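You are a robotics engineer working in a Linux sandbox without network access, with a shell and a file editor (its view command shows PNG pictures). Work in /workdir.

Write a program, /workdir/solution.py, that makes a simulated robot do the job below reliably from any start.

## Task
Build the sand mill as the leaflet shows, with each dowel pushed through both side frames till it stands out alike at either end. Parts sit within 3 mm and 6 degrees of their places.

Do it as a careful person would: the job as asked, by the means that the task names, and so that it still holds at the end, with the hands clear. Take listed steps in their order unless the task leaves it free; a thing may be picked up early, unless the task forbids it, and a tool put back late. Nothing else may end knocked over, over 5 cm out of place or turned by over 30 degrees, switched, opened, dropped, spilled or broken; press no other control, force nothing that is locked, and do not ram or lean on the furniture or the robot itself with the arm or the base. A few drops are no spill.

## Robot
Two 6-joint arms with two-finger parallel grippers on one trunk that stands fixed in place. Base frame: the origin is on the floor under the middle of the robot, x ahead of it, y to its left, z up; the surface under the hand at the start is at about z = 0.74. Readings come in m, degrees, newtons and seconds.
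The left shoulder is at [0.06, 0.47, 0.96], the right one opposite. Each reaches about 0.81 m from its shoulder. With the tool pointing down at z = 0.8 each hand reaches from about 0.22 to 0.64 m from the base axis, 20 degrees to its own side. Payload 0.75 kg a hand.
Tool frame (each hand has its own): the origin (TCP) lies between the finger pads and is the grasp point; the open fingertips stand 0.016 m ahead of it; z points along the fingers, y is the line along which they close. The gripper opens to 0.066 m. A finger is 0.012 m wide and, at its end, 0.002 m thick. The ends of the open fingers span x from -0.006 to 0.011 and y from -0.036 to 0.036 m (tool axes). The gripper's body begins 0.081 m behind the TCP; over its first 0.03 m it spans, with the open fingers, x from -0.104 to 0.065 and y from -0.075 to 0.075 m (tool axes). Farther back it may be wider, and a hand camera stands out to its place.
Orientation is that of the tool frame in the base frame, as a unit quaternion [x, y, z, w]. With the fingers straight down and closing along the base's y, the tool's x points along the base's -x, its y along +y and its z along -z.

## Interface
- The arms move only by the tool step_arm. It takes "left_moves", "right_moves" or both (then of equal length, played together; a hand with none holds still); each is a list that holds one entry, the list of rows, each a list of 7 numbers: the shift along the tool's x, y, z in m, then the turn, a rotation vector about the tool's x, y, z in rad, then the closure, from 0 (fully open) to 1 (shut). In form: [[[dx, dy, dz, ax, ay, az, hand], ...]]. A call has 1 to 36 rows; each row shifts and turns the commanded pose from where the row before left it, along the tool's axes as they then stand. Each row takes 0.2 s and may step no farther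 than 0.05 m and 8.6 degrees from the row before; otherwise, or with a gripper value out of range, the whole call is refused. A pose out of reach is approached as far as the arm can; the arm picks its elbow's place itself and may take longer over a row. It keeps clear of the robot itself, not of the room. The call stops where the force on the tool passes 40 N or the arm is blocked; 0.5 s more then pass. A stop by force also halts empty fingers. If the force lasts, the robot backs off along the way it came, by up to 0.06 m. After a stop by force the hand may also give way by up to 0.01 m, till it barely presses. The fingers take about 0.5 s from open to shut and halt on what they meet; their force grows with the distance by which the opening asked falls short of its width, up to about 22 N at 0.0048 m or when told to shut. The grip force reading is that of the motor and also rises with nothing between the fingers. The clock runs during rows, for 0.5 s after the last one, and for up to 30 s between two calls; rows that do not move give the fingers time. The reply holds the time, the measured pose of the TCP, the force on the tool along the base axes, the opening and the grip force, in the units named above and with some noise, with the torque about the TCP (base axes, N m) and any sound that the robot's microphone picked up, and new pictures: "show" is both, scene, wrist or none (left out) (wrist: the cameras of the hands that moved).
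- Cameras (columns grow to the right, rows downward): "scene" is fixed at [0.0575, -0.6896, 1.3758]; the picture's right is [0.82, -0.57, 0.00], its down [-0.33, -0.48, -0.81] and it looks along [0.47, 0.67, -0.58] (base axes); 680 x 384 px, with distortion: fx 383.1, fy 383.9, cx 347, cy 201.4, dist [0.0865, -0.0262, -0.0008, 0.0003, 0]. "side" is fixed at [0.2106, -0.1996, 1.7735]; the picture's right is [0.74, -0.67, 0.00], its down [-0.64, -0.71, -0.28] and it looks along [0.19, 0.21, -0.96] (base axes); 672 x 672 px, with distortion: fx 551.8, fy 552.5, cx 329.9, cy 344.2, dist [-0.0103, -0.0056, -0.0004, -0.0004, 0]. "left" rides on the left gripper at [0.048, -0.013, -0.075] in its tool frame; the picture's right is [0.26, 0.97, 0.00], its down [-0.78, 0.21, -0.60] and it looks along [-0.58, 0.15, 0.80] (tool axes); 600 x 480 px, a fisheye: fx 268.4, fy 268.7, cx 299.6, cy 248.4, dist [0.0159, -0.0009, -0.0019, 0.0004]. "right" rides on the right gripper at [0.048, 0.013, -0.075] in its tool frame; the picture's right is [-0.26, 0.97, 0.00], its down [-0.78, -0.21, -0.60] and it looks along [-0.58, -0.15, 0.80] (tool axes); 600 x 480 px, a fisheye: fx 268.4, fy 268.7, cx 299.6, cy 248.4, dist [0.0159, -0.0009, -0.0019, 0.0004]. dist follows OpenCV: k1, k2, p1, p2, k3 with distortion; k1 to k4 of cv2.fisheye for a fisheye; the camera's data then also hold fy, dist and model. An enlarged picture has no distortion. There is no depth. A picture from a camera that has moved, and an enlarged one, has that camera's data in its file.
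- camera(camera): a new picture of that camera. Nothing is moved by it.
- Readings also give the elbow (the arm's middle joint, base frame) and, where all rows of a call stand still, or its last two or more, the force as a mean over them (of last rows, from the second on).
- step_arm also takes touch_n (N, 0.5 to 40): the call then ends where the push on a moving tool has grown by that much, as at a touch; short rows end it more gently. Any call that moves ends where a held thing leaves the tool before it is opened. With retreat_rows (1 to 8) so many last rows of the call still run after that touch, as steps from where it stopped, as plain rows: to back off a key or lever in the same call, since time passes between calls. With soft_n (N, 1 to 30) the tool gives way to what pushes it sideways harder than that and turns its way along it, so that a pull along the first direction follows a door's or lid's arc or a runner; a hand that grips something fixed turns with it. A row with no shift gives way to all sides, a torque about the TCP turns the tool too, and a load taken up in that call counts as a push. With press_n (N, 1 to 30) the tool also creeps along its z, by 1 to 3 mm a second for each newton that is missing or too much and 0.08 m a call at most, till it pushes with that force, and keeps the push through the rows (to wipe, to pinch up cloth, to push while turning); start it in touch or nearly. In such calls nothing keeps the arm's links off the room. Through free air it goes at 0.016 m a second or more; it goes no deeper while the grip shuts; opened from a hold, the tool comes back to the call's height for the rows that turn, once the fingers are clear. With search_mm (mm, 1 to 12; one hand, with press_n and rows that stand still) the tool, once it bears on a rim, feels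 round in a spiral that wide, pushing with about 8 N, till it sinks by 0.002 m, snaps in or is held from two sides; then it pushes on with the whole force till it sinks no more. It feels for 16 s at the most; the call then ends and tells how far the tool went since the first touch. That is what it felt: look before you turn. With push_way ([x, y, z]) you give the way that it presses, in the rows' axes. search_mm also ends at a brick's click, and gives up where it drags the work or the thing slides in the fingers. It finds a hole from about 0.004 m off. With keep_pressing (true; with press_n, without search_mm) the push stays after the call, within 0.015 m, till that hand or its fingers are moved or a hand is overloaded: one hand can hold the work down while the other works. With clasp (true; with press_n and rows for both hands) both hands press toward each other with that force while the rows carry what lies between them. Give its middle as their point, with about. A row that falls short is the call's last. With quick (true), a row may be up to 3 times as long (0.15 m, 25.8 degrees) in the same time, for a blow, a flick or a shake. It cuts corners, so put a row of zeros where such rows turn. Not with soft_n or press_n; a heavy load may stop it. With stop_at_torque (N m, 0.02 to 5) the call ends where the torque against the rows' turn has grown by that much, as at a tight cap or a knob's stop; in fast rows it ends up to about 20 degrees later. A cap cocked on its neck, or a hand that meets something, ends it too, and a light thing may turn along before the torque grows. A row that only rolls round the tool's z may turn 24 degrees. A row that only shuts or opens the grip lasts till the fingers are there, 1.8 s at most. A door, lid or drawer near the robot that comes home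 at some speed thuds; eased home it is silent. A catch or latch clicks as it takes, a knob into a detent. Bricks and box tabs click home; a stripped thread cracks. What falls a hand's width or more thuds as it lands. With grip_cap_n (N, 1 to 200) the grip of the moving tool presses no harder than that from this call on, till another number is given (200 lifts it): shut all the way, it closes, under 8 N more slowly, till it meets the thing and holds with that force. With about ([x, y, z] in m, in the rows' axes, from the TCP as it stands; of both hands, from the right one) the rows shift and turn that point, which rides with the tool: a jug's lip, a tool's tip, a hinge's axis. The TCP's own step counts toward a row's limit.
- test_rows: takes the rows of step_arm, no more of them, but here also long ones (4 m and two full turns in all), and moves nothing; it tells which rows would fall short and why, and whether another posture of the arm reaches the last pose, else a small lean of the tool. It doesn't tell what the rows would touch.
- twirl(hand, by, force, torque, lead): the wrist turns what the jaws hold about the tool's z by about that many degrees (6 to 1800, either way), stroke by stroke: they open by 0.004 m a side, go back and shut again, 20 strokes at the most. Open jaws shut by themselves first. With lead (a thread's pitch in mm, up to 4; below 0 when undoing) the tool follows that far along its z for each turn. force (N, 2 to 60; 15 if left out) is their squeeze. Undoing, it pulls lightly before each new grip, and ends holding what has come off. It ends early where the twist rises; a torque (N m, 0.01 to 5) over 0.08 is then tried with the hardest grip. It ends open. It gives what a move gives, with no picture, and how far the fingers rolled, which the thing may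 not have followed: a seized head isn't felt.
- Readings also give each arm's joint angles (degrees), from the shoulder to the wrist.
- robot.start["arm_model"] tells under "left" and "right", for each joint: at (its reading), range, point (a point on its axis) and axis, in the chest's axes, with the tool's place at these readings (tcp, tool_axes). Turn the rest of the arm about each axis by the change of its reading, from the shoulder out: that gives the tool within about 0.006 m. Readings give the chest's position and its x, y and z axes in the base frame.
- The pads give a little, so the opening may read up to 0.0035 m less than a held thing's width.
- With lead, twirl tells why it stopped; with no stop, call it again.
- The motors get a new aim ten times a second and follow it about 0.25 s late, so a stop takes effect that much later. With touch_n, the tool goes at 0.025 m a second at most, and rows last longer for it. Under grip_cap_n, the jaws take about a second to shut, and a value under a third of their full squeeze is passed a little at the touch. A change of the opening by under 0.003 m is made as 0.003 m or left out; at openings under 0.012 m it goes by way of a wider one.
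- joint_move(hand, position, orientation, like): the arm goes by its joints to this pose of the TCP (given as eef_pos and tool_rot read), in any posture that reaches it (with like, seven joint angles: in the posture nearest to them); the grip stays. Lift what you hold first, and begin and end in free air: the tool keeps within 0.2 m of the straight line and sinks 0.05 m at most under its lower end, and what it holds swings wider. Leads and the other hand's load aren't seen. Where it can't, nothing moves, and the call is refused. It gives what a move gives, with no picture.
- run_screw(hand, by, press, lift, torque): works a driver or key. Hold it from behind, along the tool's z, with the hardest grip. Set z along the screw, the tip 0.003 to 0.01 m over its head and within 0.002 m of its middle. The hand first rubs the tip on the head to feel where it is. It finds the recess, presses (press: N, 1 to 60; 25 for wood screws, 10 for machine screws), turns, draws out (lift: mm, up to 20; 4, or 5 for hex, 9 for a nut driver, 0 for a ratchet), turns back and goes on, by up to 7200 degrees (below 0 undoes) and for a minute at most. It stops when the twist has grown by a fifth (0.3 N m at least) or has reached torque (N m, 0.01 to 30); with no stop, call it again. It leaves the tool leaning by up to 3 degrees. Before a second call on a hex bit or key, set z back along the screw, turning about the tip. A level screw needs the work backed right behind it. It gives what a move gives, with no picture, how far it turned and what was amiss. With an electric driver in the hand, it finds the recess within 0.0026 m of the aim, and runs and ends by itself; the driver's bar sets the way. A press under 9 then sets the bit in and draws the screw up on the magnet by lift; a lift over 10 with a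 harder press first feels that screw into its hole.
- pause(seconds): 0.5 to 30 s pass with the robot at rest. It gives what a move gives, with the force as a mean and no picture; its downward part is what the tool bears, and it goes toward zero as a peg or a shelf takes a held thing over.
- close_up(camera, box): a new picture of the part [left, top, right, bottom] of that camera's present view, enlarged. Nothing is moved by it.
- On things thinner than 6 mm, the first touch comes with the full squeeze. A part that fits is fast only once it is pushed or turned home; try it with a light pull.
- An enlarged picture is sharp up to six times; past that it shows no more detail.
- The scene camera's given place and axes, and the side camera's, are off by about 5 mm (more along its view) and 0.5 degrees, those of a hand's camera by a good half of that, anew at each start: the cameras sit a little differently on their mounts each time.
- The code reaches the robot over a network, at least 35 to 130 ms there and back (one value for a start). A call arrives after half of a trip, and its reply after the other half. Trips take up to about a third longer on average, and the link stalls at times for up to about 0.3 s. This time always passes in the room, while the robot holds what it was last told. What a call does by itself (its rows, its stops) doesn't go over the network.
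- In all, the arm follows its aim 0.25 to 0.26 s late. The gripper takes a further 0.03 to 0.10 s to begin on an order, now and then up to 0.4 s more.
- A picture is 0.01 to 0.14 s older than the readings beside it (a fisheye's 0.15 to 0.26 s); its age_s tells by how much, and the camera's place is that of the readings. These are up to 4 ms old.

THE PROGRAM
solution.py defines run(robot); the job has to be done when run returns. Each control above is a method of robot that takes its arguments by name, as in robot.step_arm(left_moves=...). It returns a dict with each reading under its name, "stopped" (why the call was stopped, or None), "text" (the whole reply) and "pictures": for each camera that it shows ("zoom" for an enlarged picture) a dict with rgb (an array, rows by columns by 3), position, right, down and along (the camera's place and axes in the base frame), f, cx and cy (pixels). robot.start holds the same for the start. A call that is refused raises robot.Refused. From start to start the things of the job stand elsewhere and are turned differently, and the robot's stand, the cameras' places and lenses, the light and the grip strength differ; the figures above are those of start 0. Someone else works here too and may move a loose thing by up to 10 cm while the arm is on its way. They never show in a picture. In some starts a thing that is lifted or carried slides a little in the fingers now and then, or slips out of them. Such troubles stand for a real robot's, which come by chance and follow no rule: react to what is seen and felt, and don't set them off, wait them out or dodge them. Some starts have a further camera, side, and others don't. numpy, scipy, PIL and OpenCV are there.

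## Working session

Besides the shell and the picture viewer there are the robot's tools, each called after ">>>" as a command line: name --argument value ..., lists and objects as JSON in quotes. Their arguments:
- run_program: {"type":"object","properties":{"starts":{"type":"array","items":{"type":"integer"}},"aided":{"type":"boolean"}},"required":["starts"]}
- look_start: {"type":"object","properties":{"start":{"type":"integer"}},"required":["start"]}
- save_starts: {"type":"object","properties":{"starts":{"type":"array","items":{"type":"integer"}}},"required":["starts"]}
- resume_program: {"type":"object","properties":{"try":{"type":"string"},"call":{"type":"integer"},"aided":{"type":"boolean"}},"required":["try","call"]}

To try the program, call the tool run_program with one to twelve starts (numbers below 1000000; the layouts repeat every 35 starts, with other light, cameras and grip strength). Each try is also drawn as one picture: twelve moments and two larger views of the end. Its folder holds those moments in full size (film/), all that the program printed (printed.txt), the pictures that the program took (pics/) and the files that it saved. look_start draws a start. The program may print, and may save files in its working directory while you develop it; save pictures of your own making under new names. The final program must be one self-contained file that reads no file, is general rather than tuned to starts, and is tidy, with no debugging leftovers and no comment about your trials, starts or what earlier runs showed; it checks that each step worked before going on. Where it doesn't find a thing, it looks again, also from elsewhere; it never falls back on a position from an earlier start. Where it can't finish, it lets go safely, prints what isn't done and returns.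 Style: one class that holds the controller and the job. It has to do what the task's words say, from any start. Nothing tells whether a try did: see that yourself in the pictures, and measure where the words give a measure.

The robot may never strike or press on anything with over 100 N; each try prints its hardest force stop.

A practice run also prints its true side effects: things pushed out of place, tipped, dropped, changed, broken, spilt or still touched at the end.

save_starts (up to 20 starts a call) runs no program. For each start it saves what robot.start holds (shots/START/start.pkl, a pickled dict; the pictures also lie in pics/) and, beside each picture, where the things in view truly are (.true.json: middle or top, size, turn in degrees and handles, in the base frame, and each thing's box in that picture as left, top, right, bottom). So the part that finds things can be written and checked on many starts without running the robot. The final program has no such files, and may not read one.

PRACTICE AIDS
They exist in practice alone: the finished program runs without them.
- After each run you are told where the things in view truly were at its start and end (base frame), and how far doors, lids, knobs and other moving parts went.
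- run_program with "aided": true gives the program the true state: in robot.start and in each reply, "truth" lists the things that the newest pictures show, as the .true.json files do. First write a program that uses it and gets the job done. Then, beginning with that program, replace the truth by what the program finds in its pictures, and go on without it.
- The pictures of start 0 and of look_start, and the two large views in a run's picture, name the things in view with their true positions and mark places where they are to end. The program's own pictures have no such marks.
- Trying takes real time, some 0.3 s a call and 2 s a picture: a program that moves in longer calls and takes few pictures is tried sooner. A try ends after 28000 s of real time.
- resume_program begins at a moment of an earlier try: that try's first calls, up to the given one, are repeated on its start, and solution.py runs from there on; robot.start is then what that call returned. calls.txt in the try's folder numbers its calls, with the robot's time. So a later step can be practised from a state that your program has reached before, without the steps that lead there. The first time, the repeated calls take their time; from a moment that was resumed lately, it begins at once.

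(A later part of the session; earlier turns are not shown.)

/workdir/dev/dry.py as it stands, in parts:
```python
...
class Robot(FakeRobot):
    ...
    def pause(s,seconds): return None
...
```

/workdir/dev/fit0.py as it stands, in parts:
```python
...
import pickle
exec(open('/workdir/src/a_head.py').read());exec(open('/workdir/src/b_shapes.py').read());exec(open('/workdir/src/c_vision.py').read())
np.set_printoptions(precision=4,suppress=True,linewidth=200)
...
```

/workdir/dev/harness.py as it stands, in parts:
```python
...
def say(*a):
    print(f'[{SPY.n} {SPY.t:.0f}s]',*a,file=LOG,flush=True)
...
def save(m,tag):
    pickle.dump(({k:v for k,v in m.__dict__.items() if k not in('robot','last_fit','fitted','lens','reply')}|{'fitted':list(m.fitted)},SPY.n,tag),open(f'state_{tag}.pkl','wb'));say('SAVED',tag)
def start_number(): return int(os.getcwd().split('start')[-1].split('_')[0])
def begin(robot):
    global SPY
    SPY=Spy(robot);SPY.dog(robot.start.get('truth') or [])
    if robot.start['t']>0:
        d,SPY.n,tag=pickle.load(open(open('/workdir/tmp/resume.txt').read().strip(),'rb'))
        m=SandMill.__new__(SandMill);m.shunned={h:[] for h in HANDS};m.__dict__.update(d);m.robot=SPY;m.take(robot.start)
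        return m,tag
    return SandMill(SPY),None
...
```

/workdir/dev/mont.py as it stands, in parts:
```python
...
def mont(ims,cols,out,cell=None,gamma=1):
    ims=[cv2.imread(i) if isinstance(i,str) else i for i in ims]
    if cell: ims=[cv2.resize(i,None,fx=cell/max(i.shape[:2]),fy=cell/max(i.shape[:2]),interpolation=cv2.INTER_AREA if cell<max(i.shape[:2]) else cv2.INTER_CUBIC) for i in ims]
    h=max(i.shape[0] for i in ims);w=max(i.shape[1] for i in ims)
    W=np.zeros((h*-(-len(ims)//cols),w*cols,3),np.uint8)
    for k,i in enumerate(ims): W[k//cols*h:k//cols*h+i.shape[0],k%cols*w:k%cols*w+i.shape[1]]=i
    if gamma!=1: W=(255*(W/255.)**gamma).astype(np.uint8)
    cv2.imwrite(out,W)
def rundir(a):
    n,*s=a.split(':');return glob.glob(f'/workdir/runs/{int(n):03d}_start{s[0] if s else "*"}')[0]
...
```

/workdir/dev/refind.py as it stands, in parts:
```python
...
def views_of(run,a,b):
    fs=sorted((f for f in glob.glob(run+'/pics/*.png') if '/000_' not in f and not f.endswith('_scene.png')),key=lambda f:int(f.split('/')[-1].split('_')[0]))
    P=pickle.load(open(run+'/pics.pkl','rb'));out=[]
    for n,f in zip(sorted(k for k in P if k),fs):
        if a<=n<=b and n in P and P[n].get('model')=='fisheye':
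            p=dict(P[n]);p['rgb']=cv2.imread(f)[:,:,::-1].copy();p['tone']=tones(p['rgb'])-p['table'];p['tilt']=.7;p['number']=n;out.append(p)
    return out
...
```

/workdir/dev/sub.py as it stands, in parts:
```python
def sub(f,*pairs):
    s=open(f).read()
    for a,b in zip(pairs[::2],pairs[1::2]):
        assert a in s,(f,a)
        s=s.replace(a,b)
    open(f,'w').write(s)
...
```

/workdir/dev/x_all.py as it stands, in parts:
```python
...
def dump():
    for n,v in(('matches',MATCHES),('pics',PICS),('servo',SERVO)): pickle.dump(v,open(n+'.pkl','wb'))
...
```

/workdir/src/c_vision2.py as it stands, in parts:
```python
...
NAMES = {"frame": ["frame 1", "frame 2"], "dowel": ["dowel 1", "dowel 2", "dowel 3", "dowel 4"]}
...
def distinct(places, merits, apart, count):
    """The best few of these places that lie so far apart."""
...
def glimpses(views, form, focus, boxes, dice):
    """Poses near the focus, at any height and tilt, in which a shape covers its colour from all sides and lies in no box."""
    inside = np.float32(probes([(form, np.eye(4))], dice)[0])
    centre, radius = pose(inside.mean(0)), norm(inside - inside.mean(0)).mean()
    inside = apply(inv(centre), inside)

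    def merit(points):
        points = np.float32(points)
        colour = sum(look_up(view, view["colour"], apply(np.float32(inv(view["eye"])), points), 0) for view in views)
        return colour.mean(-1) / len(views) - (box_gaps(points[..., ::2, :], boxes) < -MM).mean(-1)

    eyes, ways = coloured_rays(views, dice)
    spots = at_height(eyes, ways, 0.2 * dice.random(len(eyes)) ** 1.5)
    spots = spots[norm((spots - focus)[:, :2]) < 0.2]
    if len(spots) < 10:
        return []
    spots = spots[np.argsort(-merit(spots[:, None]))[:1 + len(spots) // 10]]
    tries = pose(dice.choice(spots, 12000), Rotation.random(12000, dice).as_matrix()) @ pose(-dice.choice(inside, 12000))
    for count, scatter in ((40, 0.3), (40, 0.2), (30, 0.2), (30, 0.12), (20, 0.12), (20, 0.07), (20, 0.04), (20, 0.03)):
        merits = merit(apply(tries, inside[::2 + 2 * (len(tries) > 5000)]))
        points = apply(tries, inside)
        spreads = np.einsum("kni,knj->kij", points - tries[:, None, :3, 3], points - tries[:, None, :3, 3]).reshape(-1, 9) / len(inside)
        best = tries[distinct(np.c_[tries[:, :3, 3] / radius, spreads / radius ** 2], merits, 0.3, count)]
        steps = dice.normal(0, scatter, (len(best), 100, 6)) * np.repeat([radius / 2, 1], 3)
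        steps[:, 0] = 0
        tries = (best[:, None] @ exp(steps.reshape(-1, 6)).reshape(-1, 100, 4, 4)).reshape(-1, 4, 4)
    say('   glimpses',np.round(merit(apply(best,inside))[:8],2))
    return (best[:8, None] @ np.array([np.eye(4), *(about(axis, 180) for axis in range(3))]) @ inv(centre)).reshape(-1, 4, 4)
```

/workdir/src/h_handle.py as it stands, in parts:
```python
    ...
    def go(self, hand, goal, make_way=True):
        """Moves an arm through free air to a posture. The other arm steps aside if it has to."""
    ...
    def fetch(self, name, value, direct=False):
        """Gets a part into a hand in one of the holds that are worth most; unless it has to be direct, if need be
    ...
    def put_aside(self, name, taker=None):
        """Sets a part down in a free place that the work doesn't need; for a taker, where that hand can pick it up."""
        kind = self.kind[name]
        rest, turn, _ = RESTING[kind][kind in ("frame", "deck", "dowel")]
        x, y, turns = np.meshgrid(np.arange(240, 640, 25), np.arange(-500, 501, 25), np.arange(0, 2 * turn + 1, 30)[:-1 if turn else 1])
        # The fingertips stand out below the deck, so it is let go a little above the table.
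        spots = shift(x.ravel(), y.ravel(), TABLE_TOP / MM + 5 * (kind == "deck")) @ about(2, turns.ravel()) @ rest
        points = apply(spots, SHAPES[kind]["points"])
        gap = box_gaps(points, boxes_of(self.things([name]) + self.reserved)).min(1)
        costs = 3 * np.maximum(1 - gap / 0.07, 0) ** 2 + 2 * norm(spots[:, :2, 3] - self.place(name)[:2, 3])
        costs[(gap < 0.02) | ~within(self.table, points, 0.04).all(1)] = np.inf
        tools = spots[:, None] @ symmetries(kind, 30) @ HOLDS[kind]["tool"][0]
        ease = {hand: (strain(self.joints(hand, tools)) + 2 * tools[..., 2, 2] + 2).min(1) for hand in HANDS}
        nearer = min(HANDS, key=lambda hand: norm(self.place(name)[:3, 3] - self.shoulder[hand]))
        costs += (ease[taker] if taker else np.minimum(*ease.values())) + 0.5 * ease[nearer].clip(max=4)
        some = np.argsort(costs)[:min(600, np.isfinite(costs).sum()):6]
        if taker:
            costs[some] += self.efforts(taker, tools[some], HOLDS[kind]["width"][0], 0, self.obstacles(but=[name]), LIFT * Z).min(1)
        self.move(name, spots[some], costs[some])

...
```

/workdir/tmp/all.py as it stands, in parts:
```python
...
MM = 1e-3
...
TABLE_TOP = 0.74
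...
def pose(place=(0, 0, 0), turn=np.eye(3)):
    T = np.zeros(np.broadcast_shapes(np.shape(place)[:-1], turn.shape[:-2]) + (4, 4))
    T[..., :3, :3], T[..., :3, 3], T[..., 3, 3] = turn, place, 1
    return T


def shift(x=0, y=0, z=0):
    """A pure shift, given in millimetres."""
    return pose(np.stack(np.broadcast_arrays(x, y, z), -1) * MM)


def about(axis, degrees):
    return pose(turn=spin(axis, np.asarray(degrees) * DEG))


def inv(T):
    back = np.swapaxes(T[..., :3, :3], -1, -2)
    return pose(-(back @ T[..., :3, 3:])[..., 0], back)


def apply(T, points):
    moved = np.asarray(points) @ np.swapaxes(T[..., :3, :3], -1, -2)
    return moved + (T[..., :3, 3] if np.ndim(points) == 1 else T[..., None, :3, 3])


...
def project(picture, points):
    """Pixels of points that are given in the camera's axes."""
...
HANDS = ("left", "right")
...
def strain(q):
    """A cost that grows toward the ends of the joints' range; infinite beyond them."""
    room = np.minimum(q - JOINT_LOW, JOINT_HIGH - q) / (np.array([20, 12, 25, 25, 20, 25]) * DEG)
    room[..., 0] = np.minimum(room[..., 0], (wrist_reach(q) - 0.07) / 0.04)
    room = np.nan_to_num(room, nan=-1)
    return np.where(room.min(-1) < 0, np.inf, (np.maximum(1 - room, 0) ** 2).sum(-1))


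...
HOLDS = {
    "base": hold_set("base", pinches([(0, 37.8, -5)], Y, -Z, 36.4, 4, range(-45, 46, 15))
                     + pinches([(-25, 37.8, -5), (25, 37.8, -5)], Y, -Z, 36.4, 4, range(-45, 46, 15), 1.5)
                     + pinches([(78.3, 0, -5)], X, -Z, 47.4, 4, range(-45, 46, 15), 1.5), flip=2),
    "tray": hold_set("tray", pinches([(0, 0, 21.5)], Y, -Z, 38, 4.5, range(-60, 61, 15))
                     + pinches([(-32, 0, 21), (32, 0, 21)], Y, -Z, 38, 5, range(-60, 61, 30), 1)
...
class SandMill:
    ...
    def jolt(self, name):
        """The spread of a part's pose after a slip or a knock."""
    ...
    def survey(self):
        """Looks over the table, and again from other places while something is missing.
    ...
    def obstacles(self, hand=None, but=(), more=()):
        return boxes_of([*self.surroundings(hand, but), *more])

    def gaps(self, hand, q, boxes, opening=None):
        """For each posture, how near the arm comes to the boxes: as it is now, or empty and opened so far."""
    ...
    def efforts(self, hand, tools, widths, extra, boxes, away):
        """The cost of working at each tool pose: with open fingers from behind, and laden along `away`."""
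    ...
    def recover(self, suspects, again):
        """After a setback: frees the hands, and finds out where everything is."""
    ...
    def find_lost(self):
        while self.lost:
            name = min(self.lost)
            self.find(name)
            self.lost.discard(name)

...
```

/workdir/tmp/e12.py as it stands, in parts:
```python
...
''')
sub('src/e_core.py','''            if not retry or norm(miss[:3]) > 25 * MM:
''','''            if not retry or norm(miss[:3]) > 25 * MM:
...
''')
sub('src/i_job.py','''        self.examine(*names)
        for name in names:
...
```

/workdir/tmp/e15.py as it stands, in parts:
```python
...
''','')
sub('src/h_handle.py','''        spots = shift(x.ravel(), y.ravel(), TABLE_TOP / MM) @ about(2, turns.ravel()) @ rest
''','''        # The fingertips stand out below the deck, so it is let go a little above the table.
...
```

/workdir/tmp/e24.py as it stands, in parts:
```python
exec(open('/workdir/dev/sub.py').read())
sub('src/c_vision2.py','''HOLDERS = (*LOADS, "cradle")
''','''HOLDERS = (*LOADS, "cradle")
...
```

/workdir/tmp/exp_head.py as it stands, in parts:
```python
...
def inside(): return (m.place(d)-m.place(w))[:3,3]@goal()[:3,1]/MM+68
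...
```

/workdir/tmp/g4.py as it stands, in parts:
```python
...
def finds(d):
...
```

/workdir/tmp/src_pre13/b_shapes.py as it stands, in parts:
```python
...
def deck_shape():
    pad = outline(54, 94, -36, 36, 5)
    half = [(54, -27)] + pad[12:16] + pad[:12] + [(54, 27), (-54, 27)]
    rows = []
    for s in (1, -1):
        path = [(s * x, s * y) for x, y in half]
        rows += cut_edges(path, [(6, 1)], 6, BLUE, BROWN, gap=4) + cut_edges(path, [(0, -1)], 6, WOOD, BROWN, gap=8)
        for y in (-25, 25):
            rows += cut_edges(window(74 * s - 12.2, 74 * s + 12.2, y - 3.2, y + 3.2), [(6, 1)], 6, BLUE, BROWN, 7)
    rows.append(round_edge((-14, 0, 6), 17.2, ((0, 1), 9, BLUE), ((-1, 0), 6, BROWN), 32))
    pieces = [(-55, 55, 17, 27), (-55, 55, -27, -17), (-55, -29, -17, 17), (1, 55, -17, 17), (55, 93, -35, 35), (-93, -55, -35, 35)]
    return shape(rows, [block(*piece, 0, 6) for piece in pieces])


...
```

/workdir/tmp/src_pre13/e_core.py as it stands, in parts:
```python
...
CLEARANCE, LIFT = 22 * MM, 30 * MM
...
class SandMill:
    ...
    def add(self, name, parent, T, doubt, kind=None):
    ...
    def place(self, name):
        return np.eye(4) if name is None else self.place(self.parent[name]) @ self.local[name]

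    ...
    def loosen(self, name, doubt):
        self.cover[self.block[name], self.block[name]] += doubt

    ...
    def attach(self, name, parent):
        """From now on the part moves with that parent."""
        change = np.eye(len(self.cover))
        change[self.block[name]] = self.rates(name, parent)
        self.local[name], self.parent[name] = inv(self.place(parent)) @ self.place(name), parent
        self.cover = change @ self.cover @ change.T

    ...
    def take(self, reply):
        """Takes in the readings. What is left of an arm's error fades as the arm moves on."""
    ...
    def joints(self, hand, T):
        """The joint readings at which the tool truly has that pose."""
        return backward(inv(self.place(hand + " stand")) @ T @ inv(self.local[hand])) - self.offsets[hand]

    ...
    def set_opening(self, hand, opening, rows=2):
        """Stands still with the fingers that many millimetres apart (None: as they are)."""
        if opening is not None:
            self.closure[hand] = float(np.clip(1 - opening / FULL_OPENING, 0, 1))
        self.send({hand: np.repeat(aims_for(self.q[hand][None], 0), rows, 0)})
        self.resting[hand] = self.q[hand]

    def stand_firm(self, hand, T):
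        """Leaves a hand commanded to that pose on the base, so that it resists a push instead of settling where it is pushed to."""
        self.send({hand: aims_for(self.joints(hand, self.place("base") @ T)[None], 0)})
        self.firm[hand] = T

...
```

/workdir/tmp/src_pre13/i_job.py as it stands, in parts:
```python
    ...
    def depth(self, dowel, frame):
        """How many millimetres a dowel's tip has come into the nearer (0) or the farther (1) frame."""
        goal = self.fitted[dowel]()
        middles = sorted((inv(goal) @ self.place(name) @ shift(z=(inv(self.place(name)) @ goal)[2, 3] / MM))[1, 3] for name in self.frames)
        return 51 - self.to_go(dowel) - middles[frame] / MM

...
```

```bash
cd /workdir && cat > tmp/e25.py <<'E'
exec(open('/workdir/dev/sub.py').read())
sub('src/b_shapes.py','''(1, 55, -17, 17), (55, 93, -35, 35), (-93, -55, -35, 35)]''','''(1, 55, -17, 17),
              (55, 93, -35, 35), (-93, -55, -35, 35)]''')
sub('src/c_vision2.py','''        points = apply(tries, inside)
        spreads = np.einsum("kni,knj->kij", points - tries[:, None, :3, 3], points - tries[:, None, :3, 3]).reshape(-1, 9) / len(inside)
        best = tries[distinct(np.c_[tries[:, :3, 3] / radius, spreads / radius ** 2], merits, 0.3, count)]
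''','''        extents = tries[:, :3, :3] @ np.cov(inside.T / radius) @ tries[:, :3, :3].swapaxes(1, 2)
        best = tries[distinct(np.c_[tries[:, :3, 3] / radius, extents.reshape(-1, 9)], merits, 0.3, count)]
''')
sub('src/e_core.py','''so that it resists a push instead of settling where it is pushed to."""''','''so that it resists a push instead of yielding to it."""''')
sub('src/h_handle.py','''        x, y, turns = np.meshgrid(np.arange(240, 640, 25), np.arange(-500, 501, 25), np.arange(0, 2 * turn + 1, 30)[:-1 if turn else 1])
''','''        x, y, turns = np.meshgrid(np.arange(240, 640, 25), np.arange(-500, 501, 25), np.arange(0, max(2 * turn, 1), 30))
''','''            costs[some] += self.efforts(taker, tools[some], HOLDS[kind]["width"][0], 0, self.obstacles(but=[name]), LIFT * Z).min(1)
''','''            boxes = self.obstacles(but=[name])
            costs[some] += self.efforts(taker, tools[some], HOLDS[kind]["width"][0], 0, boxes, LIFT * Z).min(1)
''')
sub('src/i_job.py','''        middles = sorted((inv(goal) @ self.place(name) @ shift(z=(inv(self.place(name)) @ goal)[2, 3] / MM))[1, 3] for name in self.frames)
''','''        middles = sorted((inv(goal) @ T @ shift(z=(inv(T) @ goal)[2, 3] / MM))[1, 3] for T in map(self.place, self.frames))
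''')
E
python3 tmp/e25.py; python3 -c "
import numpy as np
for t in (0,90,180): print(np.arange(0, 2 * t + 1, 30)[:-1 if t else 1], np.arange(0,max(2*t,1),30))"
cat > dev/x_dowel.py <<'E'
exec(open('/workdir/dev/x_all.py').read())
DICE=np.random.default_rng(start_number())
def run(robot):
    m,tag=begin(robot);m.survey();m.dowels=list(NAMES['dowel']);m.frames=list(NAMES['frame']);name=m.dowels[DICE.integers(4)];drops=fails=0
    while drops<8 and fails<8:
        try:
            value={h:np.zeros(len(HOLDS['dowel']['width'])) for h in HANDS}
            hand=m.fetch(name,value,True);say('HAVE',name,hand,m.hold[hand],m.opening[hand]);fails=0
            over=DICE.choice(['rest']*4+['cradle','tray','base','prop']);n=3000
            mid=apply(m.place(over),np.array([DICE.uniform(-70,70),DICE.uniform(-15,15),0])*MM*(1 if over=='rest' else .4));mid[2]=TABLE_TOP+DICE.uniform(.07,.11)
            T=pose(mid)@about(2,DICE.uniform(-180,180,n))@about(0,DICE.normal(0,12,n))@about(1,DICE.uniform(-180,180,n))
            q=m.joints(hand,T@inv(m.local[name]));ok=np.flatnonzero(np.isfinite(strain(q))&((T@inv(m.local[name]))[:,2,2]<-.6))
            if len(ok): ok=ok[m.gaps(hand,q[ok],m.obstacles(hand))>.02]
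            if not len(ok): continue
            m.go(hand,q[ok[0]]);m.attach(name,None);m.set_opening(hand,30,4);m.take(m.robot.pause(seconds=1.0));drops+=1
            t=m.robot.r.camera(camera='scene').get('truth') or []
            say('LANDED',over,name,*[(x['centre'],x.get('tilt')) for x in t if 'dowel' in x['name'] and 'rest' not in x['name']])
            m.local[name][2,3]=TABLE_TOP;m.loosen(name,m.jolt(name));m.lost.add(name);m.find_lost();save(m,f'{SPY.n}_recover');dump()
        except Failure as e: print('FAILURE',e);break
        except Exception as e:
            fails+=1;print('Setback',e.args);say('SETBACK',e.args,'' if isinstance(e,Setback) else traceback.format_exc());save(m,f'{SPY.n}_recover');dump()
            try: m.recover(e.args[1:],fails>1)
            except Failure as e: print('FAILURE',e);break
            except Exception as e: say('SETBACK2',e.args,'' if isinstance(e,Setback) else traceback.format_exc())
    print('drops',drops,'fails',fails);dump()
E
python3 dev/build.py dev/x_dowel.py; grep -n "def start_number" -A3 dev/*.py | head
```

```text
[0] [0]
[  0  30  60  90 120 150] [  0  30  60  90 120 150]
[  0  30  60  90 120 150 180 210 240 270 300 330] [  0  30  60  90 120 150 180 210 240 270 300 330]
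2996 lines
dev/harness.py:75:def start_number(): return int(os.getcwd().split('start')[-1].split('_')[0])
dev/harness.py-76-def begin(robot):
dev/harness.py-77-    global SPY
dev/harness.py-78-    SPY=Spy(robot);SPY.dog(robot.start.get('truth') or [])
```

>>> run_program --starts '[1030,1031,1032,1033]' --aided true

```text
start 1030: the program ran to its end; ended at 1057 s after 427 calls; force stops 0; side effects: sand mill dowel on the floor; picture: runs/075_start1030/film.png
truly, at the start (base frame, m): mill base middle [0.307, 0.101, 0.749], turned 101.0 degrees; catch tray middle [0.266, 0.358, 0.753], turned 104.0 degrees; side frame middle [0.553, 0.335, 0.836], turned -65.0 degrees; side frame middle [0.504, 0.312, 0.836], turned -65.0 degrees; paddle wheel middle [0.316, -0.383, 0.768], turned -86.0 degrees; paddle wheel middle [0.422, -0.075, 0.768], turned -120.0 degrees; dowel middle [0.269, -0.161, 0.755], turned -88.0 degrees; dowel middle [0.271, -0.205, 0.755], turned -88.0 degrees; dowel middle [0.272, -0.249, 0.755], turned -88.0 degrees; dowel middle [0.274, -0.293, 0.755], turned -88.0 degrees; top deck middle [0.531, -0.21, 0.755], turned -87.0 degrees; sand hopper middle [0.368, 0.437, 0.762], turned 116.0 degrees; sand sieve middle [0.498, 0.031, 0.75], turned -26.0 degrees; dowel rest middle [0.272, -0.227, 0.748], turned -88.0 degrees; frame rack middle [0.529, 0.323, 0.749], turned -65.0 degrees; wheel cradle middle [0.405, -0.22, 0.745], turned -90.0 degrees
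truly, at the end (base frame, m): mill base middle [0.312, 0.098, 0.749], turned 101.0 degrees; catch tray middle [0.266, 0.358, 0.753], turned 104.0 degrees; side frame middle [0.553, 0.335, 0.836], turned -65.0 degrees; side frame middle [0.504, 0.312, 0.836], turned -65.0 degrees; paddle wheel middle [0.316, -0.383, 0.768], turned -86.0 degrees; paddle wheel middle [0.422, -0.075, 0.768], turned -120.0 degrees; dowel middle [0.268, -0.162, 0.755], turned -87.0 degrees; dowel middle [-0.09, 0.324, 0.005], turned -103.0 degrees; dowel middle [0.272, -0.252, 0.755], turned -87.0 degrees; dowel middle [0.274, -0.296, 0.755], turned -87.0 degrees; top deck middle [0.531, -0.21, 0.755], turned -87.0 degrees; sand hopper middle [0.368, 0.437, 0.762], turned 116.0 degrees; sand sieve middle [0.498, 0.031, 0.75], turned -26.0 degrees; dowel rest middle [0.271, -0.229, 0.748], turned -87.0 degrees; wheel cradle middle [0.405, -0.22, 0.745], turned -90.0 degrees; deck rest middle [0.531, -0.21, 0.746], turned -87.0 degrees
Setback ('the dowel 2 is out of reach', 'dowel 2')
Setback ('the fingers missed the dowel 2', 'dowel 2')
Setback ('the dowel 2 is out of reach', 'dowel 2')
Setback ('the dowel 2 is out of reach', 'dowel 2')
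Setback ('the dowel 2 is out of reach', 'dowel 2')
Setback ('the fingers missed the dowel 2', 'dowel 2')
Setback ('the fingers missed the dowel 2', 'dowel 2')
Setback ('the dowel 2 is out of reach', 'dowel 2')
drops 5 fails 8

start 1031: the program ran to its end; ended at 557 s after 258 calls; force stops 0; side effects: none; picture: runs/075_start1031/film.png
truly, at the start (base frame, m): mill base middle [0.549, 0.029, 0.749], turned 125.0 degrees; catch tray middle [0.341, -0.094, 0.753], turned -27.0 degrees; side frame middle [0.479, 0.297, 0.836], turned -71.0 degrees; side frame middle [0.428, 0.28, 0.836], turned -71.0 degrees; paddle wheel middle [0.367, 0.078, 0.768], turned 55.0 degrees; paddle wheel middle [0.408, -0.407, 0.768], turned 122.0 degrees; dowel middle [0.267, -0.197, 0.755], turned -81.0 degrees; dowel middle [0.274, -0.24, 0.755], turned -81.0 degrees; dowel middle [0.281, -0.284, 0.755], turned -81.0 degrees; dowel middle [0.288, -0.327, 0.755], turned -81.0 degrees; top deck middle [0.515, -0.294, 0.755], turned -88.0 degrees; sand hopper middle [0.274, 0.307, 0.762], turned 104.0 degrees; sand sieve middle [0.285, 0.471, 0.75], turned -11.0 degrees; frame rack middle [0.453, 0.288, 0.749], turned -71.0 degrees; dowel rest middle [0.277, -0.261, 0.748], turned -81.0 degrees; wheel cradle middle [0.405, -0.27, 0.745], turned -90.0 degrees
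truly, at the end (base frame, m): mill base middle [0.549, 0.029, 0.749], turned 125.0 degrees; catch tray middle [0.469, -0.274, 0.753], turned -76.0 degrees; side frame middle [0.479, 0.297, 0.836], turned -71.0 degrees; side frame middle [0.428, 0.28, 0.836], turned -71.0 degrees; paddle wheel middle [0.367, 0.078, 0.768], turned 55.0 degrees; paddle wheel middle [0.408, -0.407, 0.768], turned 122.0 degrees; dowel middle [0.48, -0.274, 0.749], turned -167.0 degrees; dowel middle [0.274, -0.241, 0.755], turned -81.0 degrees; dowel middle [0.281, -0.285, 0.755], turned -81.0 degrees; dowel middle [0.288, -0.328, 0.755], turned -81.0 degrees; top deck middle [0.556, -0.289, 0.755], turned -64.0 degrees; sand hopper middle [0.274, 0.307, 0.762], turned 104.0 degrees; sand sieve middle [0.285, 0.471, 0.75], turned -11.0 degrees; dowel rest middle [0.278, -0.262, 0.748], turned -81.0 degrees; wheel cradle middle [0.405, -0.27, 0.745], turned -90.0 degrees; deck rest middle [0.541, -0.294, 0.746], turned -71.0 degrees
Setback ('the fingers missed the dowel 4', 'dowel 4')
Setback ('the fingers missed the dowel 4', 'dowel 4')
Setback ('the dowel 4 is out of reach', 'dowel 4')
Setback ('the dowel 4 is out of reach', 'dowel 4')
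Setback ('the dowel 4 is out of reach', 'dowel 4')
Setback ('the fingers missed the dowel 4', 'dowel 4')
Setback ('the dowel 4 is out of reach', 'dowel 4')
Setback ('the dowel 4 is out of reach', 'dowel 4')
drops 3 fails 8

start 1032: the program ran to its end; ended at 399 s after 195 calls; force stops 0; side effects: none; picture: runs/075_start1032/film.png
truly, at the start (base frame, m): mill base middle [0.459, 0.018, 0.749], turned 84.0 degrees; catch tray middle [0.337, -0.034, 0.753], turned 89.0 degrees; side frame middle [0.626, 0.356, 0.836], turned -88.0 degrees; side frame middle [0.572, 0.354, 0.836], turned -88.0 degrees; paddle wheel middle [0.574, 0.01, 0.768], turned 107.0 degrees; paddle wheel middle [0.351, -0.375, 0.768], turned 31.0 degrees; dowel middle [0.374, -0.142, 0.755], turned -93.0 degrees; dowel middle [0.372, -0.186, 0.755], turned -93.0 degrees; dowel middle [0.369, -0.23, 0.755], turned -93.0 degrees; dowel middle [0.366, -0.274, 0.755], turned -93.0 degrees; top deck middle [0.676, -0.16, 0.755], turned -67.0 degrees; sand hopper middle [0.718, 0.296, 0.762], turned -51.0 degrees; sand sieve middle [0.375, 0.182, 0.75], turned 122.0 degrees; dowel rest middle [0.37, -0.207, 0.748], turned -93.0 degrees; wheel cradle middle [0.505, -0.22, 0.745], turned -90.0 degrees; deck rest middle [0.676, -0.16, 0.746], turned -67.0 degrees
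truly, at the end (base frame, m): mill base middle [0.459, 0.018, 0.749], turned 84.0 degrees; catch tray middle [0.337, -0.034, 0.753], turned 89.0 degrees; side frame middle [0.626, 0.356, 0.836], turned -88.0 degrees; side frame middle [0.572, 0.354, 0.836], turned -88.0 degrees; paddle wheel middle [0.574, 0.01, 0.768], turned 107.0 degrees; paddle wheel middle [0.351, -0.375, 0.768], turned 31.0 degrees; dowel middle [0.374, -0.141, 0.755], turned -94.0 degrees; dowel middle [0.371, -0.185, 0.755], turned -94.0 degrees; dowel middle [0.409, -0.202, 0.758], turned 89.0 degrees; dowel middle [0.365, -0.273, 0.755], turned -94.0 degrees; top deck middle [0.679, -0.156, 0.755], turned -66.0 degrees; sand hopper middle [0.718, 0.296, 0.762], turned -51.0 degrees; sand sieve middle [0.375, 0.182, 0.75], turned 122.0 degrees; dowel rest middle [0.37, -0.206, 0.748], turned -94.0 degrees; wheel cradle middle [0.505, -0.22, 0.745], turned -90.0 degrees; deck rest middle [0.676, -0.16, 0.746], turned -67.0 degrees
drops 8 fails 0

start 1033: the program ran to its end; ended at 613 s after 286 calls; force stops 0; side effects: sand mill yellow wheel on the floor; sand mill dowel on the floor; picture: runs/075_start1033/film.png
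truly, at the start (base frame, m): mill base middle [0.546, -0.009, 0.749], turned -84.0 degrees; catch tray middle [0.407, -0.061, 0.753], turned 89.0 degrees; side frame middle [0.515, 0.318, 0.836], turned -88.0 degrees; side frame middle [0.461, 0.316, 0.836], turned -88.0 degrees; paddle wheel middle [0.296, -0.412, 0.768], turned -122.0 degrees; paddle wheel middle [0.632, -0.222, 0.768], turned 107.0 degrees; dowel middle [0.318, -0.102, 0.755], turned -85.0 degrees; dowel middle [0.322, -0.146, 0.755], turned -85.0 degrees; dowel middle [0.326, -0.19, 0.755], turned -85.0 degrees; dowel middle [0.33, -0.234, 0.755], turned -85.0 degrees; top deck middle [0.545, -0.278, 0.755], turned -94.0 degrees; sand hopper middle [0.325, 0.27, 0.762], turned -18.0 degrees; sand sieve middle [0.622, 0.272, 0.75], turned -130.0 degrees; dowel rest middle [0.324, -0.167, 0.748], turned -85.0 degrees; frame rack middle [0.488, 0.317, 0.749], turned -88.0 degrees; wheel cradle middle [0.455, -0.27, 0.745], turned -90.0 degrees
truly, at the end (base frame, m): mill base middle [0.546, -0.009, 0.749], turned -84.0 degrees; catch tray middle [0.426, -0.27, 0.757], turned -3.0 degrees; side frame middle [0.515, 0.318, 0.836], turned -88.0 degrees; side frame middle [0.461, 0.316, 0.836], turned -88.0 degrees; paddle wheel middle [-0.848, -0.68, 0.02], turned 137.0 degrees; paddle wheel middle [0.632, -0.222, 0.768], turned 107.0 degrees; dowel middle [0.331, -0.092, 0.755], turned -85.0 degrees; dowel middle [0.044, -0.241, 0.005], turned 98.0 degrees; dowel middle [0.338, -0.179, 0.755], turned -85.0 degrees; dowel middle [0.344, -0.223, 0.755], turned -85.0 degrees; top deck middle [0.545, -0.278, 0.755], turned -94.0 degrees; sand hopper middle [0.325, 0.27, 0.762], turned -18.0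 degrees; sand sieve middle [0.622, 0.272, 0.75], turned -130.0 degrees; wheel cradle middle [0.454, -0.268, 0.745], turned -92.0 degrees; frame rack middle [0.488, 0.317, 0.749], turned -88.0 degrees; deck rest middle [0.545, -0.278, 0.746], turned -94.0 degrees
Setback ('the right arm fell short',)
FAILURE the yellow can't be found
drops 7 fails 1
```

```bash
cd /workdir; for s in 1030 1031 1032 1033; do echo == $s; grep "LANDED\|HAVE\|FOUND\|SETBACK\|survey_anew\|put_aside\|\] move\|\] pick\|TEXT" runs/075_start$s/log.txt | awk -F'[][ ]' '$2>24' | sed 's/(\[/[/g; s/0\.\([0-9]\)/.\1/g' | cut -c1-175; done
```

```text
== 1030
[31 72s] HAVE dowel 2 right 5 8.6
[34 81s] LANDED rest dowel 2 [.269, -.162, .755], 6) [.352, -.133, .745], 150) [.273, -.251, .755], 10) [.274, -.295, .755], 11)
[39 90s] FOUND dowel 2 [ 357.  -13.9  744.3   -.9   -.2   21.3] 7.0
[39 90s] pick right dowel 2 25
[51 115s] HAVE dowel 2 right 25 8.6
[55 127s] LANDED rest dowel 2 [.269, -.162, .755], 6) [.293, -.206, .755], 124) [.273, -.251, .755], 11) [.274, -.295, .755], 11)
[60 138s] FOUND dowel 2 [ 297.9 -204.5  751.7    8.4   -7.3  -97.3] 4.6
[60 138s] pick right dowel 2 13
[71 159s] HAVE dowel 2 right 13 9.0
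[75 172s] LANDED base dowel 2 [.268, -.162, .755], 6) [.305, .091, .763], 119) [.272, -.252, .755], 11) [.274, -.296, .755], 11)
[80 184s] FOUND dowel 2 [309.4  92.2 764.6   .3   .3  94.8] 7.0
[80 184s] pick left dowel 2 5
[94 218s] HAVE dowel 2 left 5 8.6
[99 236s] LANDED base dowel 2 [.268, -.162, .755], 6) [.306, .102, .763], 108) [.272, -.252, .755], 11) [.274, -.296, .755], 11)
[104 248s] FOUND dowel 2 [311.3 105.  765.1  -0.   -0.  -5.4] 7.1
[104 248s] pick left dowel 2 8
[116 273s] HAVE dowel 2 left 8 8.6
[119 282s]   TEXT None heard: thud
[120 283s] LANDED tray dowel 2 [.268, -.162, .755], 6) [-.09, .324, .005], 153) [.272, -.252, .755], 11) [.274, -.296, .755], 11)
[134 316s] FOUND dowel 2 [298.5 106.5 745.6   2.7 -17.7   7.9] 2.4
[134 316s] SETBACK ('the dowel 2 is out of reach', 'dowel 2') 
[151 365s] FOUND dowel 2 [297.7  99.9 755.3  -9.  132.6  1.2] 6.5
[160 391s] pick left dowel 2 26
[169 408s] SETBACK ('the fingers missed the dowel 2', 'dowel 2') 
[188 447s] FOUND dowel 2 [ 299.   105.4  747.1   87.9   10.  -15.2] 4.7
[197 477s] SETBACK ('the dowel 2 is out of reach', 'dowel 2') 
[212 517s] FOUND dowel 2 [298.8  97.3 749.7   9.  -57.8   3.8] 5.7
[221 542s] SETBACK ('the dowel 2 is out of reach', 'dowel 2') 
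[236 588s] FOUND dowel 2 [297.2  99.  749.7   3.5   .2   7.4] 5.6
[245 612s] SETBACK ('the dowel 2 is out of reach', 'dowel 2') 
[260 652s] FOUND dowel 2 [301.7  93.2 757.8  12.5 -27.2   1.4] 4.6
[269 682s] pick left dowel 2 13
[280 703s] SETBACK ('the fingers missed the dowel 2', 'dowel 2') 
[298 742s] FOUND dowel 2 [297.6  95.4 75.2   2.4  49.9  10. ] 5.3
[307 772s] pick left dowel 2 23
[319 796s] SETBACK ('the fingers missed the dowel 2', 'dowel 2') 
[337 834s] survey_anew dowel
[389 959s] FOUND dowel 2 [304.4  91.3 751.5  -1.5  -.1   9.9] 4.7
[398 984s] SETBACK ('the dowel 2 is out of reach', 'dowel 2') 
[413 1026s] FOUND dowel 2 [ 304.1   98.1  746.5   29.5    6.2 -168.6] 5.9
== 1031
[33 77s] HAVE dowel 4 right 5 8.6
[37 90s] LANDED tray dowel 4 [.341, -.173, .745], 138) [.274, -.241, .755], 8) [.281, -.285, .755], 8) [.288, -.328, .755], 8)
[42 102s] FOUND dowel 4 [ 333.3 -171.4  748.9   -.5    .2  -45.8] 7.9
[42 102s] pick right dowel 4 25
[54 123s] HAVE dowel 4 right 25 8.5
[58 135s] LANDED tray dowel 4 [.338, -.1, .749], 163) [.274, -.241, .755], 8) [.281, -.285, .755], 8) [.288, -.328, .755], 8)
[63 145s] FOUND dowel 4 [ 329.8  -97.8  750.     1.    -1.8 -122.8] 4.4
[63 145s] pick right dowel 4 16
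[74 169s] HAVE dowel 4 right 16 11.6
[78 178s] LANDED cradle dowel 4 [.45, -.28, .755], 17) [.274, -.241, .755], 8) [.281, -.285, .755], 8) [.288, -.328, .755], 8)
[83 189s] FOUND dowel 4 [ 422.4 -284.6  781.2   -1.    -.2   19.2] 9.1
[83 189s] pick right dowel 4 5
[92 205s] SETBACK ('the fingers missed the dowel 4', 'dowel 4') 
[102 227s] FOUND dowel 4 [ 438.8 -287.   761.9    1.5    .2   22.1] 6.4
[113 254s] FOUND tray [ 433.9 -282.8  747.9   11.5    7.6  115.1] 5.9
[116 254s] pick right dowel 4 4
[128 278s] SETBACK ('the fingers missed the dowel 4', 'dowel 4') 
[137 295s] FOUND dowel 4 [ 47.3 -271.4  746.3    3.3    .4   13.5] 6.9
[147 315s] SETBACK ('the dowel 4 is out of reach', 'dowel 4') 
[153 334s] FOUND dowel 4 [ 470.  -266.9  754.4    4.9    .6   14.4] 7.1
[163 356s] SETBACK ('the dowel 4 is out of reach', 'dowel 4') 
[169 373s] FOUND dowel 4 [ 471.7 -268.7  752.1    1.4    .2   12.9] 7.1
[179 392s] SETBACK ('the dowel 4 is out of reach', 'dowel 4') 
[185 408s] FOUND dowel 4 [ 476.2 -273.3  777.8    .9    .1   13.8] 8.0
[195 429s] pick right dowel 4 25
[204 446s] SETBACK ('the fingers missed the dowel 4', 'dowel 4') 
[213 464s] FOUND dowel 4 [ 472.1 -275.3  753.5    .9    .1   13.6] 6.7
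[223 483s] SETBACK ('the dowel 4 is out of reach', 'dowel 4') 
[229 500s] FOUND dowel 4 [ 469.8 -274.6  759.1   -5.4   -.6   11.1] 5.9
[239 520s] SETBACK ('the dowel 4 is out of reach', 'dowel 4') 
[245 536s] FOUND dowel 4 [ 473.3 -273.5  751.4   -1.    -.1   12.9] 6.4
== 1032
[33 79s] HAVE dowel 2 right 5 8.6
[36 85s] LANDED prop dowel 2 [.374, -.143, .755], 8) [.372, -.187, .755], 8) [.676, -.143, .763], 34) [.366, -.274, .755], 9)
[42 102s] FOUND dowel 2 [ 673.  -137.3  765.3   -1.2   -.2   15.9] 9.9
[42 102s] pick right dowel 2 3
[56 125s] HAVE dowel 2 right 3 8.399999999999999
[58 130s]   TEXT None heard: thud
[59 132s] LANDED cradle dowel 2 [.374, -.143, .755], 8) [.372, -.187, .755], 8) [.504, -.218, .749], 11) [.366, -.274, .755], 9)
[64 141s] FOUND dowel 2 [ 502.4 -213.5  752.3   -.6   -.8  106.8] 7.9
[64 141s] pick right dowel 2 16
[76 162s] HAVE dowel 2 right 16 8.8
[80 174s] LANDED rest dowel 2 [.374, -.143, .755], 8) [.372, -.187, .755], 8) [.385, -.23, .755], 169) [.366, -.274, .755], 9)
[86 189s] FOUND dowel 2 [ 384.  -225.1  753.8    0.     0.    87.3] 7.2
[86 189s] pick right dowel 2 25
[98 209s] HAVE dowel 2 right 25 8.8
[101 215s] LANDED base dowel 2 [.375, -.141, .755], 10) [.372, -.185, .755], 10) [.463, .047, .763], 148) [.366, -.273, .755], 10)
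[105 223s] FOUND dowel 2 [458.4  56.3 766.   -1.6  -.9  57.8] 8.8
[105 223s] pick left dowel 2 8
[117 250s] HAVE dowel 2 left 8 8.6
[120 256s] LANDED rest dowel 2 [.375, -.14, .755], 6) [.372, -.185, .755], 11) [.405, -.2, .76], 112) [.366, -.273, .755], 10)
[125 265s] FOUND dowel 2 [ 40.8 -188.4  764.2    3.8    .5   18.1] 7.0
[125 265s] pick right dowel 2 26
[137 294s] HAVE dowel 2 right 26 8.6
[141 306s] LANDED rest dowel 2 [.374, -.141, .755], 10) [.371, -.185, .755], 11) [.362, -.158, .765], 124) [.365, -.273, .755], 10)
[146 315s] FOUND dowel 2 [ 359.5 -153.   767.5    1.2    .1    6.1] 6.7
[146 315s] pick right dowel 2 15
[158 338s] HAVE dowel 2 right 15 8.8
[162 347s] LANDED rest dowel 2 [.374, -.141, .755], 10) [.371, -.185, .755], 11) [.39, -.17, .765], 56) [.365, -.273, .755], 10)
[168 364s] FOUND dowel 2 [ 387.7 -163.4  767.6   -1.1   -.1   13.5] 8.2
[168 364s] pick right dowel 2 15
[179 383s] HAVE dowel 2 right 15 8.8
[182 389s] LANDED rest dowel 2 [.374, -.141, .755], 11) [.371, -.185, .755], 11) [.409, -.202, .758], 69) [.365, -.273, .755], 10)
[187 399s] FOUND dowel 2 [ 408.3 -194.4  756.4   15.2    5.8   53.2] 5.4
== 1033
[32 72s] HAVE dowel 3 right 5 8.7
[36 80s] LANDED base dowel 3 [.318, -.102, .755], 8) [.553, -.03, .763], 41) [.326, -.19, .755], 8) [.33, -.234, .755], 8)
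[41 89s] FOUND dowel 3 [552.6 -25.9 759.7  -1.5  -.9  64.8] 4.6
[41 89s] pick right dowel 3 5
[52 112s] HAVE dowel 3 right 5 8.7
[55 121s] LANDED prop dowel 3 [.318, -.102, .755], 8) [.55, -.272, .763], 11) [.326, -.19, .755], 8) [.33, -.234, .755], 8)
[60 134s] FOUND dowel 3 [ 548.8 -267.6  762.9    .5    .4   76.3] 7.4
[60 134s] pick right dowel 3 16
[71 153s] HAVE dowel 3 right 16 8.6
[76 168s] LANDED tray dowel 3 [.318, -.102, .755], 8) [.416, -.047, .761], 37) [.326, -.19, .755], 8) [.33, -.234, .755], 8)
[82 183s] FOUND dowel 3 [415.4 -37.  758.5  -.5   .1  -9.3] 5.6
[82 183s] pick right dowel 3 8
[94 203s] HAVE dowel 3 right 8 8.5
[97 210s] LANDED cradle dowel 3 [.318, -.102, .755], 8) [.296, -.395, .745], 24) [.326, -.19, .755], 8) [.33, -.234, .755], 8)
[102 219s] FOUND dowel 3 [ 298.5 -39.2  746.7    3.6   -1.1  -34.4] 3.5
[102 219s] pick right dowel 3 24
[113 237s] HAVE dowel 3 right 24 8.6
[118 254s] LANDED rest dowel 3 [.318, -.102, .755], 8) [.366, -.21, .758], 153) [.326, -.189, .755], 7) [.33, -.234, .755], 8)
[123 265s] FOUND dowel 3 [ 367.2 -208.5  754.6  -13.3    2.6  -28.4] 6.8
[123 265s] pick right dowel 3 13
[134 287s] HAVE dowel 3 right 13 8.7
[138 299s] LANDED rest dowel 3 [.318, -.102, .755], 8) [.321, -.274, .755], 65) [.325, -.189, .755], 9) [.33, -.232, .755], 5)
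[143 309s] FOUND dowel 3 [ 322.7 -271.5  745.9   -2.8   -.5   23. ] 6.8
[143 309s] pick right dowel 3 26
[154 328s] HAVE dowel 3 right 26 8.6
[156 333s]   TEXT None heard: thud
[157 335s] LANDED rest dowel 3 [.318, -.103, .755], 8) [.044, -.241, .005], 12) [.325, -.189, .755], 11) [.33, -.234, .755], 9)
[170 366s] survey_anew dowel
[188 405s] FOUND dowel 1 [ 316.  -101.   753.3    1.    -1.3  -84.1] 8.3
[188 405s] FOUND dowel 2 [ 322.4 -163.1  794.7  -3.1  -33.8  -8.3] 1.3
[188 405s] FOUND dowel 3 [ 323.4 -197.8  749.3    2.2   -.7  -85.1] 5.8
[188 405s] FOUND dowel 4 [ 33.5 -25.1  743.8    3.4    4.   -81.5] 4.3
[188 405s] pick right dowel 3 16
[198 425s] SETBACK ('the right arm fell short',) 
[217 470s] FOUND tray [ 424.2 -266.1  763.3    5.3  134.1  117.5] 1.4
[227 497s] survey_anew yellow
```

```bash
cd /workdir && cat > tmp/g8.py <<'E'
exec(open('/workdir/tmp/g4.py').read().split('if __name__==\'__main__\':\n    m,V')[0])
rows=[]
for run,n,focus in(('075:1030',135,[0.298,0.1,0.75]),('075:1033',76,[0.416,-0.047,0.76]),('075:1033',97,[0.4,-0.32,0.75]),('075:1031',58,[0.338,-0.1,0.75])):
    d=rundir(run);c=next(c for c in finds(d) if c['n']>=n);V=views_of(d,c['p']+1,c['p']+c['k']);focus=np.array(focus);ims=[]
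    for v in V:
        c=project(v,apply(inv(v['eye']),focus));x,y=np.clip(c-100,0,[400,280]).astype(int);crop=lambda im:cv2.resize(im[y:y+200,x:x+200],None,fx=2,fy=2,interpolation=cv2.INTER_CUBIC)
        ims.append(crop(v['rgb'][:,:,::-1].copy()))
    rows+=(ims*6)[:6 if not rows else 2]
mont(rows,6,'/workdir/tmp/a.png',260,.8)
E
export OMP_NUM_THREADS=1 OPENBLAS_NUM_THREADS=1; python3 tmp/g8.py; awk -F'[][ ]' '$2>=120 && $2<=151' runs/075_start1030/log.txt | grep "sighting\|propped\|merits\|FOUND" | cut -c1-150 | head -60
```

```text
[130 308s]    merits [ 0.11  0.1   0.1   0.1   0.1   0.1   0.09  0.08  0.08  0.07  0.05 -0.29]
[130 308s]    sighting dowel 0.1 m0.11 [299.2 109.1   7.2] 90
[130 308s]    sighting dowel 0.0 m0.10 [301.4  91.4   8.4] 90
[130 308s]    sighting dowel 0.0 m0.08 [323.2 115.2  10.5] 90
[130 308s]    merits [ 0.01 -0.12 -0.14 -0.14 -0.15 -0.15 -0.16 -0.16 -0.16 -0.16 -0.17 -0.24]
[130 308s]    merits [0.24 0.18 0.16 0.11 0.11 0.1  0.1  0.1  0.1  0.09 0.09 0.08]
[130 308s]    sighting dowel 0.0 m0.24 [254.  150.6  23.6] 90
[130 308s]    sighting dowel 0.0 m0.18 [263.9  95.3  20.2] 90
[130 308s]    sighting dowel 0.0 m0.16 [260.3 128.6  29.4] 90
[134 316s]    merits [ 0.16  0.11  0.11  0.11  0.11  0.11  0.11  0.1   0.09  0.05  0.04 -0.16]
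[134 316s]    sighting dowel 0.0 m0.16 [562.8 443.4 -74.3] 90
[134 316s]    sighting dowel 0.1 m0.11 [301.1  96.3   1.1] 90
[134 316s]    sighting dowel 0.1 m0.11 [297.8 111.8   9.1] 90
[134 316s]    sighting dowel 0.1 m0.10 [305.4 115.7  19.7] 90
[134 316s]    merits [ 0.29  0.07 -0.19 -0.19 -0.2  -0.2  -0.21 -0.22 -0.23 -0.24 -0.25 -0.31]
[134 316s]    sighting dowel 0.0 m0.29 [569.6 445.2 -66.7] 90
[134 316s]    merits [0.23 0.14 0.14 0.12 0.12 0.12 0.11 0.11 0.1  0.1  0.1  0.1 ]
[134 316s]    sighting dowel 0.1 m0.23 [260.5 110.5  -8.1] 90
[134 316s]    sighting dowel 0.0 m0.14 [285.1 136.3 -85.4] 90
[134 316s]    sighting dowel 0.0 m0.12 [284.9 147.   75. ] 90
[134 316s]    sighting dowel 0.0 m0.12 [ 282.2  128.5 -111.4] 90
[134 316s]    sighting dowel 0.0 m0.12 [284.9  95.3 -49. ] 90
[134 316s]    propped dowel 2.3 [297.1 106.1 747.5 149.7  11.1 -94. ] [None, None, None, 0.64, None, 0.67]
[134 316s]    propped dowel 0.9 [ 299.8  106.6  743.3 -174.8  -11.7  -27.4] [None, None, None, None, None, 0.69]
[134 316s]    propped dowel 1.8 [ 296.9  100.8  749.1  -48.     2.1 -163.1] [None, None, None, 0.62, None, 0.6]
[134 316s]    propped dowel 2.1 [296.8 106.3 747.9  -1.1  64.3  11.9] [None, None, None, 0.59, None, 0.68]
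[134 316s]    propped dowel 2.2 [297.4 106.2 747.1 149.1  14.8 -96.4] [None, None, None, 0.59, None, 0.7]
[134 316s]    propped dowel 2.3 [297.2 106.2 747.5 159.8  13.3 -78.6] [None, None, None, 0.61, None, 0.69]
[134 316s]    propped dowel 1.8 [ 296.9  100.8  749.2   12.5 -127.1    0.3] [None, None, None, 0.63, None, 0.59]
[134 316s]    propped dowel 1.5 [297.8 101.  750.7  -9.2 144.1   9.8] [None, None, None, 0.6, None, 0.58]
[134 316s]    propped dowel 2.3 [297.4 106.3 747.2 -11.3 162.    5.6] [None, None, None, 0.62, None, 0.68]
[134 316s]    propped dowel 2.4 [300.8 105.2 744.1   2.8 -17.7   7.6] [None, None, None, 0.67, None, 0.78]
[134 316s]    propped dowel 1.7 [ 296.9  100.7  749.3   26.3    7.6 -169.6] [None, None, None, 0.61, None, 0.59]
[134 316s]    propped dowel 1.8 [296.7 100.7 749.6   1.3  32.8  10. ] [None, None, None, 0.63, None, 0.6]
[134 316s] FOUND dowel 2 [298.5 106.5 745.6   2.7 -17.7   7.9] 2.4
[141 344s]    merits [ 0.17  0.15  0.14  0.13  0.13  0.13  0.12  0.11  0.08  0.05  0.04 -0.03]
[141 344s]    sighting dowel 0.0 m0.17 [ 422.6 -131.5  -90.7] 90
[141 344s]    sighting dowel 0.0 m0.15 [ 412.2 -131.1   86.6] 90
[141 344s]    sighting dowel 0.2 m0.14 [303.6  85.3   4.9] 90
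[141 344s]    sighting dowel 0.0 m0.13 [ 410.6 -131.1  -92.8] 90
[141 344s]    sighting dowel 0.1 m0.13 [301.9  98.1   7.3] 90
[141 344s]    sighting dowel 0.2 m0.11 [304.7 111.7  -3. ] 90
[141 344s]    merits [ 0.09  0.06  0.04  0.02 -0.02 -0.09 -0.13 -0.14 -0.15 -0.15 -0.15 -0.16]
[141 344s]    sighting dowel 0.0 m0.09 [ 442.9 -135.4 -116.8] 90
[141 344s]    merits [0.17 0.16 0.16 0.14 0.14 0.14 0.14 0.14 0.13 0.13 0.12 0.11]
[141 344s]    sighting dowel 0.0 m0.17 [329.6  64.9 -82.3] 90
[141 344s]    sighting dowel 0.0 m0.16 [304.8  64.4   4.6] 90
[141 344s]    sighting dowel 0.0 m0.16 [308.8  59.9 -80.7] 90
[141 344s]    sighting dowel 0.0 m0.14 [300.3  67.7  76.7] 90
[141 344s]    sighting dowel 0.0 m0.14 [302.8  81.5   3.3] 90
[141 344s]    sighting dowel 0.2 m0.14 [301.4 100.6   4.1] 90
[141 344s]    sighting dowel 0.1 m0.14 [ 419.  -121.1   86.4] 90
[141 344s]    sighting dowel 0.0 m0.14 [ 405.  -120.1   86.6] 90
[146 353s]    merits [ 0.16  0.13  0.13  0.13  0.13  0.11 -0.01 -0.02 -0.03 -0.04 -0.05 -0.05]
[146 353s]    sighting dowel 0.0 m0.16 [ 228.9 -122.6   51.6] 90
[146 353s]    sighting dowel 0.3 m0.13 [303.8  96.8   5.4] 90
[146 353s]    sighting dowel 0.2 m0.13 [302.3 109.1   5.4] 90
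[146 353s]    merits [ 0.02 -0.08 -0.08 -0.1  -0.11 -0.13 -0.14 -0.15 -0.16 -0.16 -0.19 -0.25]
[146 353s]    merits [0.16 0.14 0.14 0.14 0.14 0.13 0.13 0.13 0.11 0.11 0.11 0.1 ]
[146 353s]    sighting dowel 0.0 m0.16 [329.5  63.7 -83.1] 90
```

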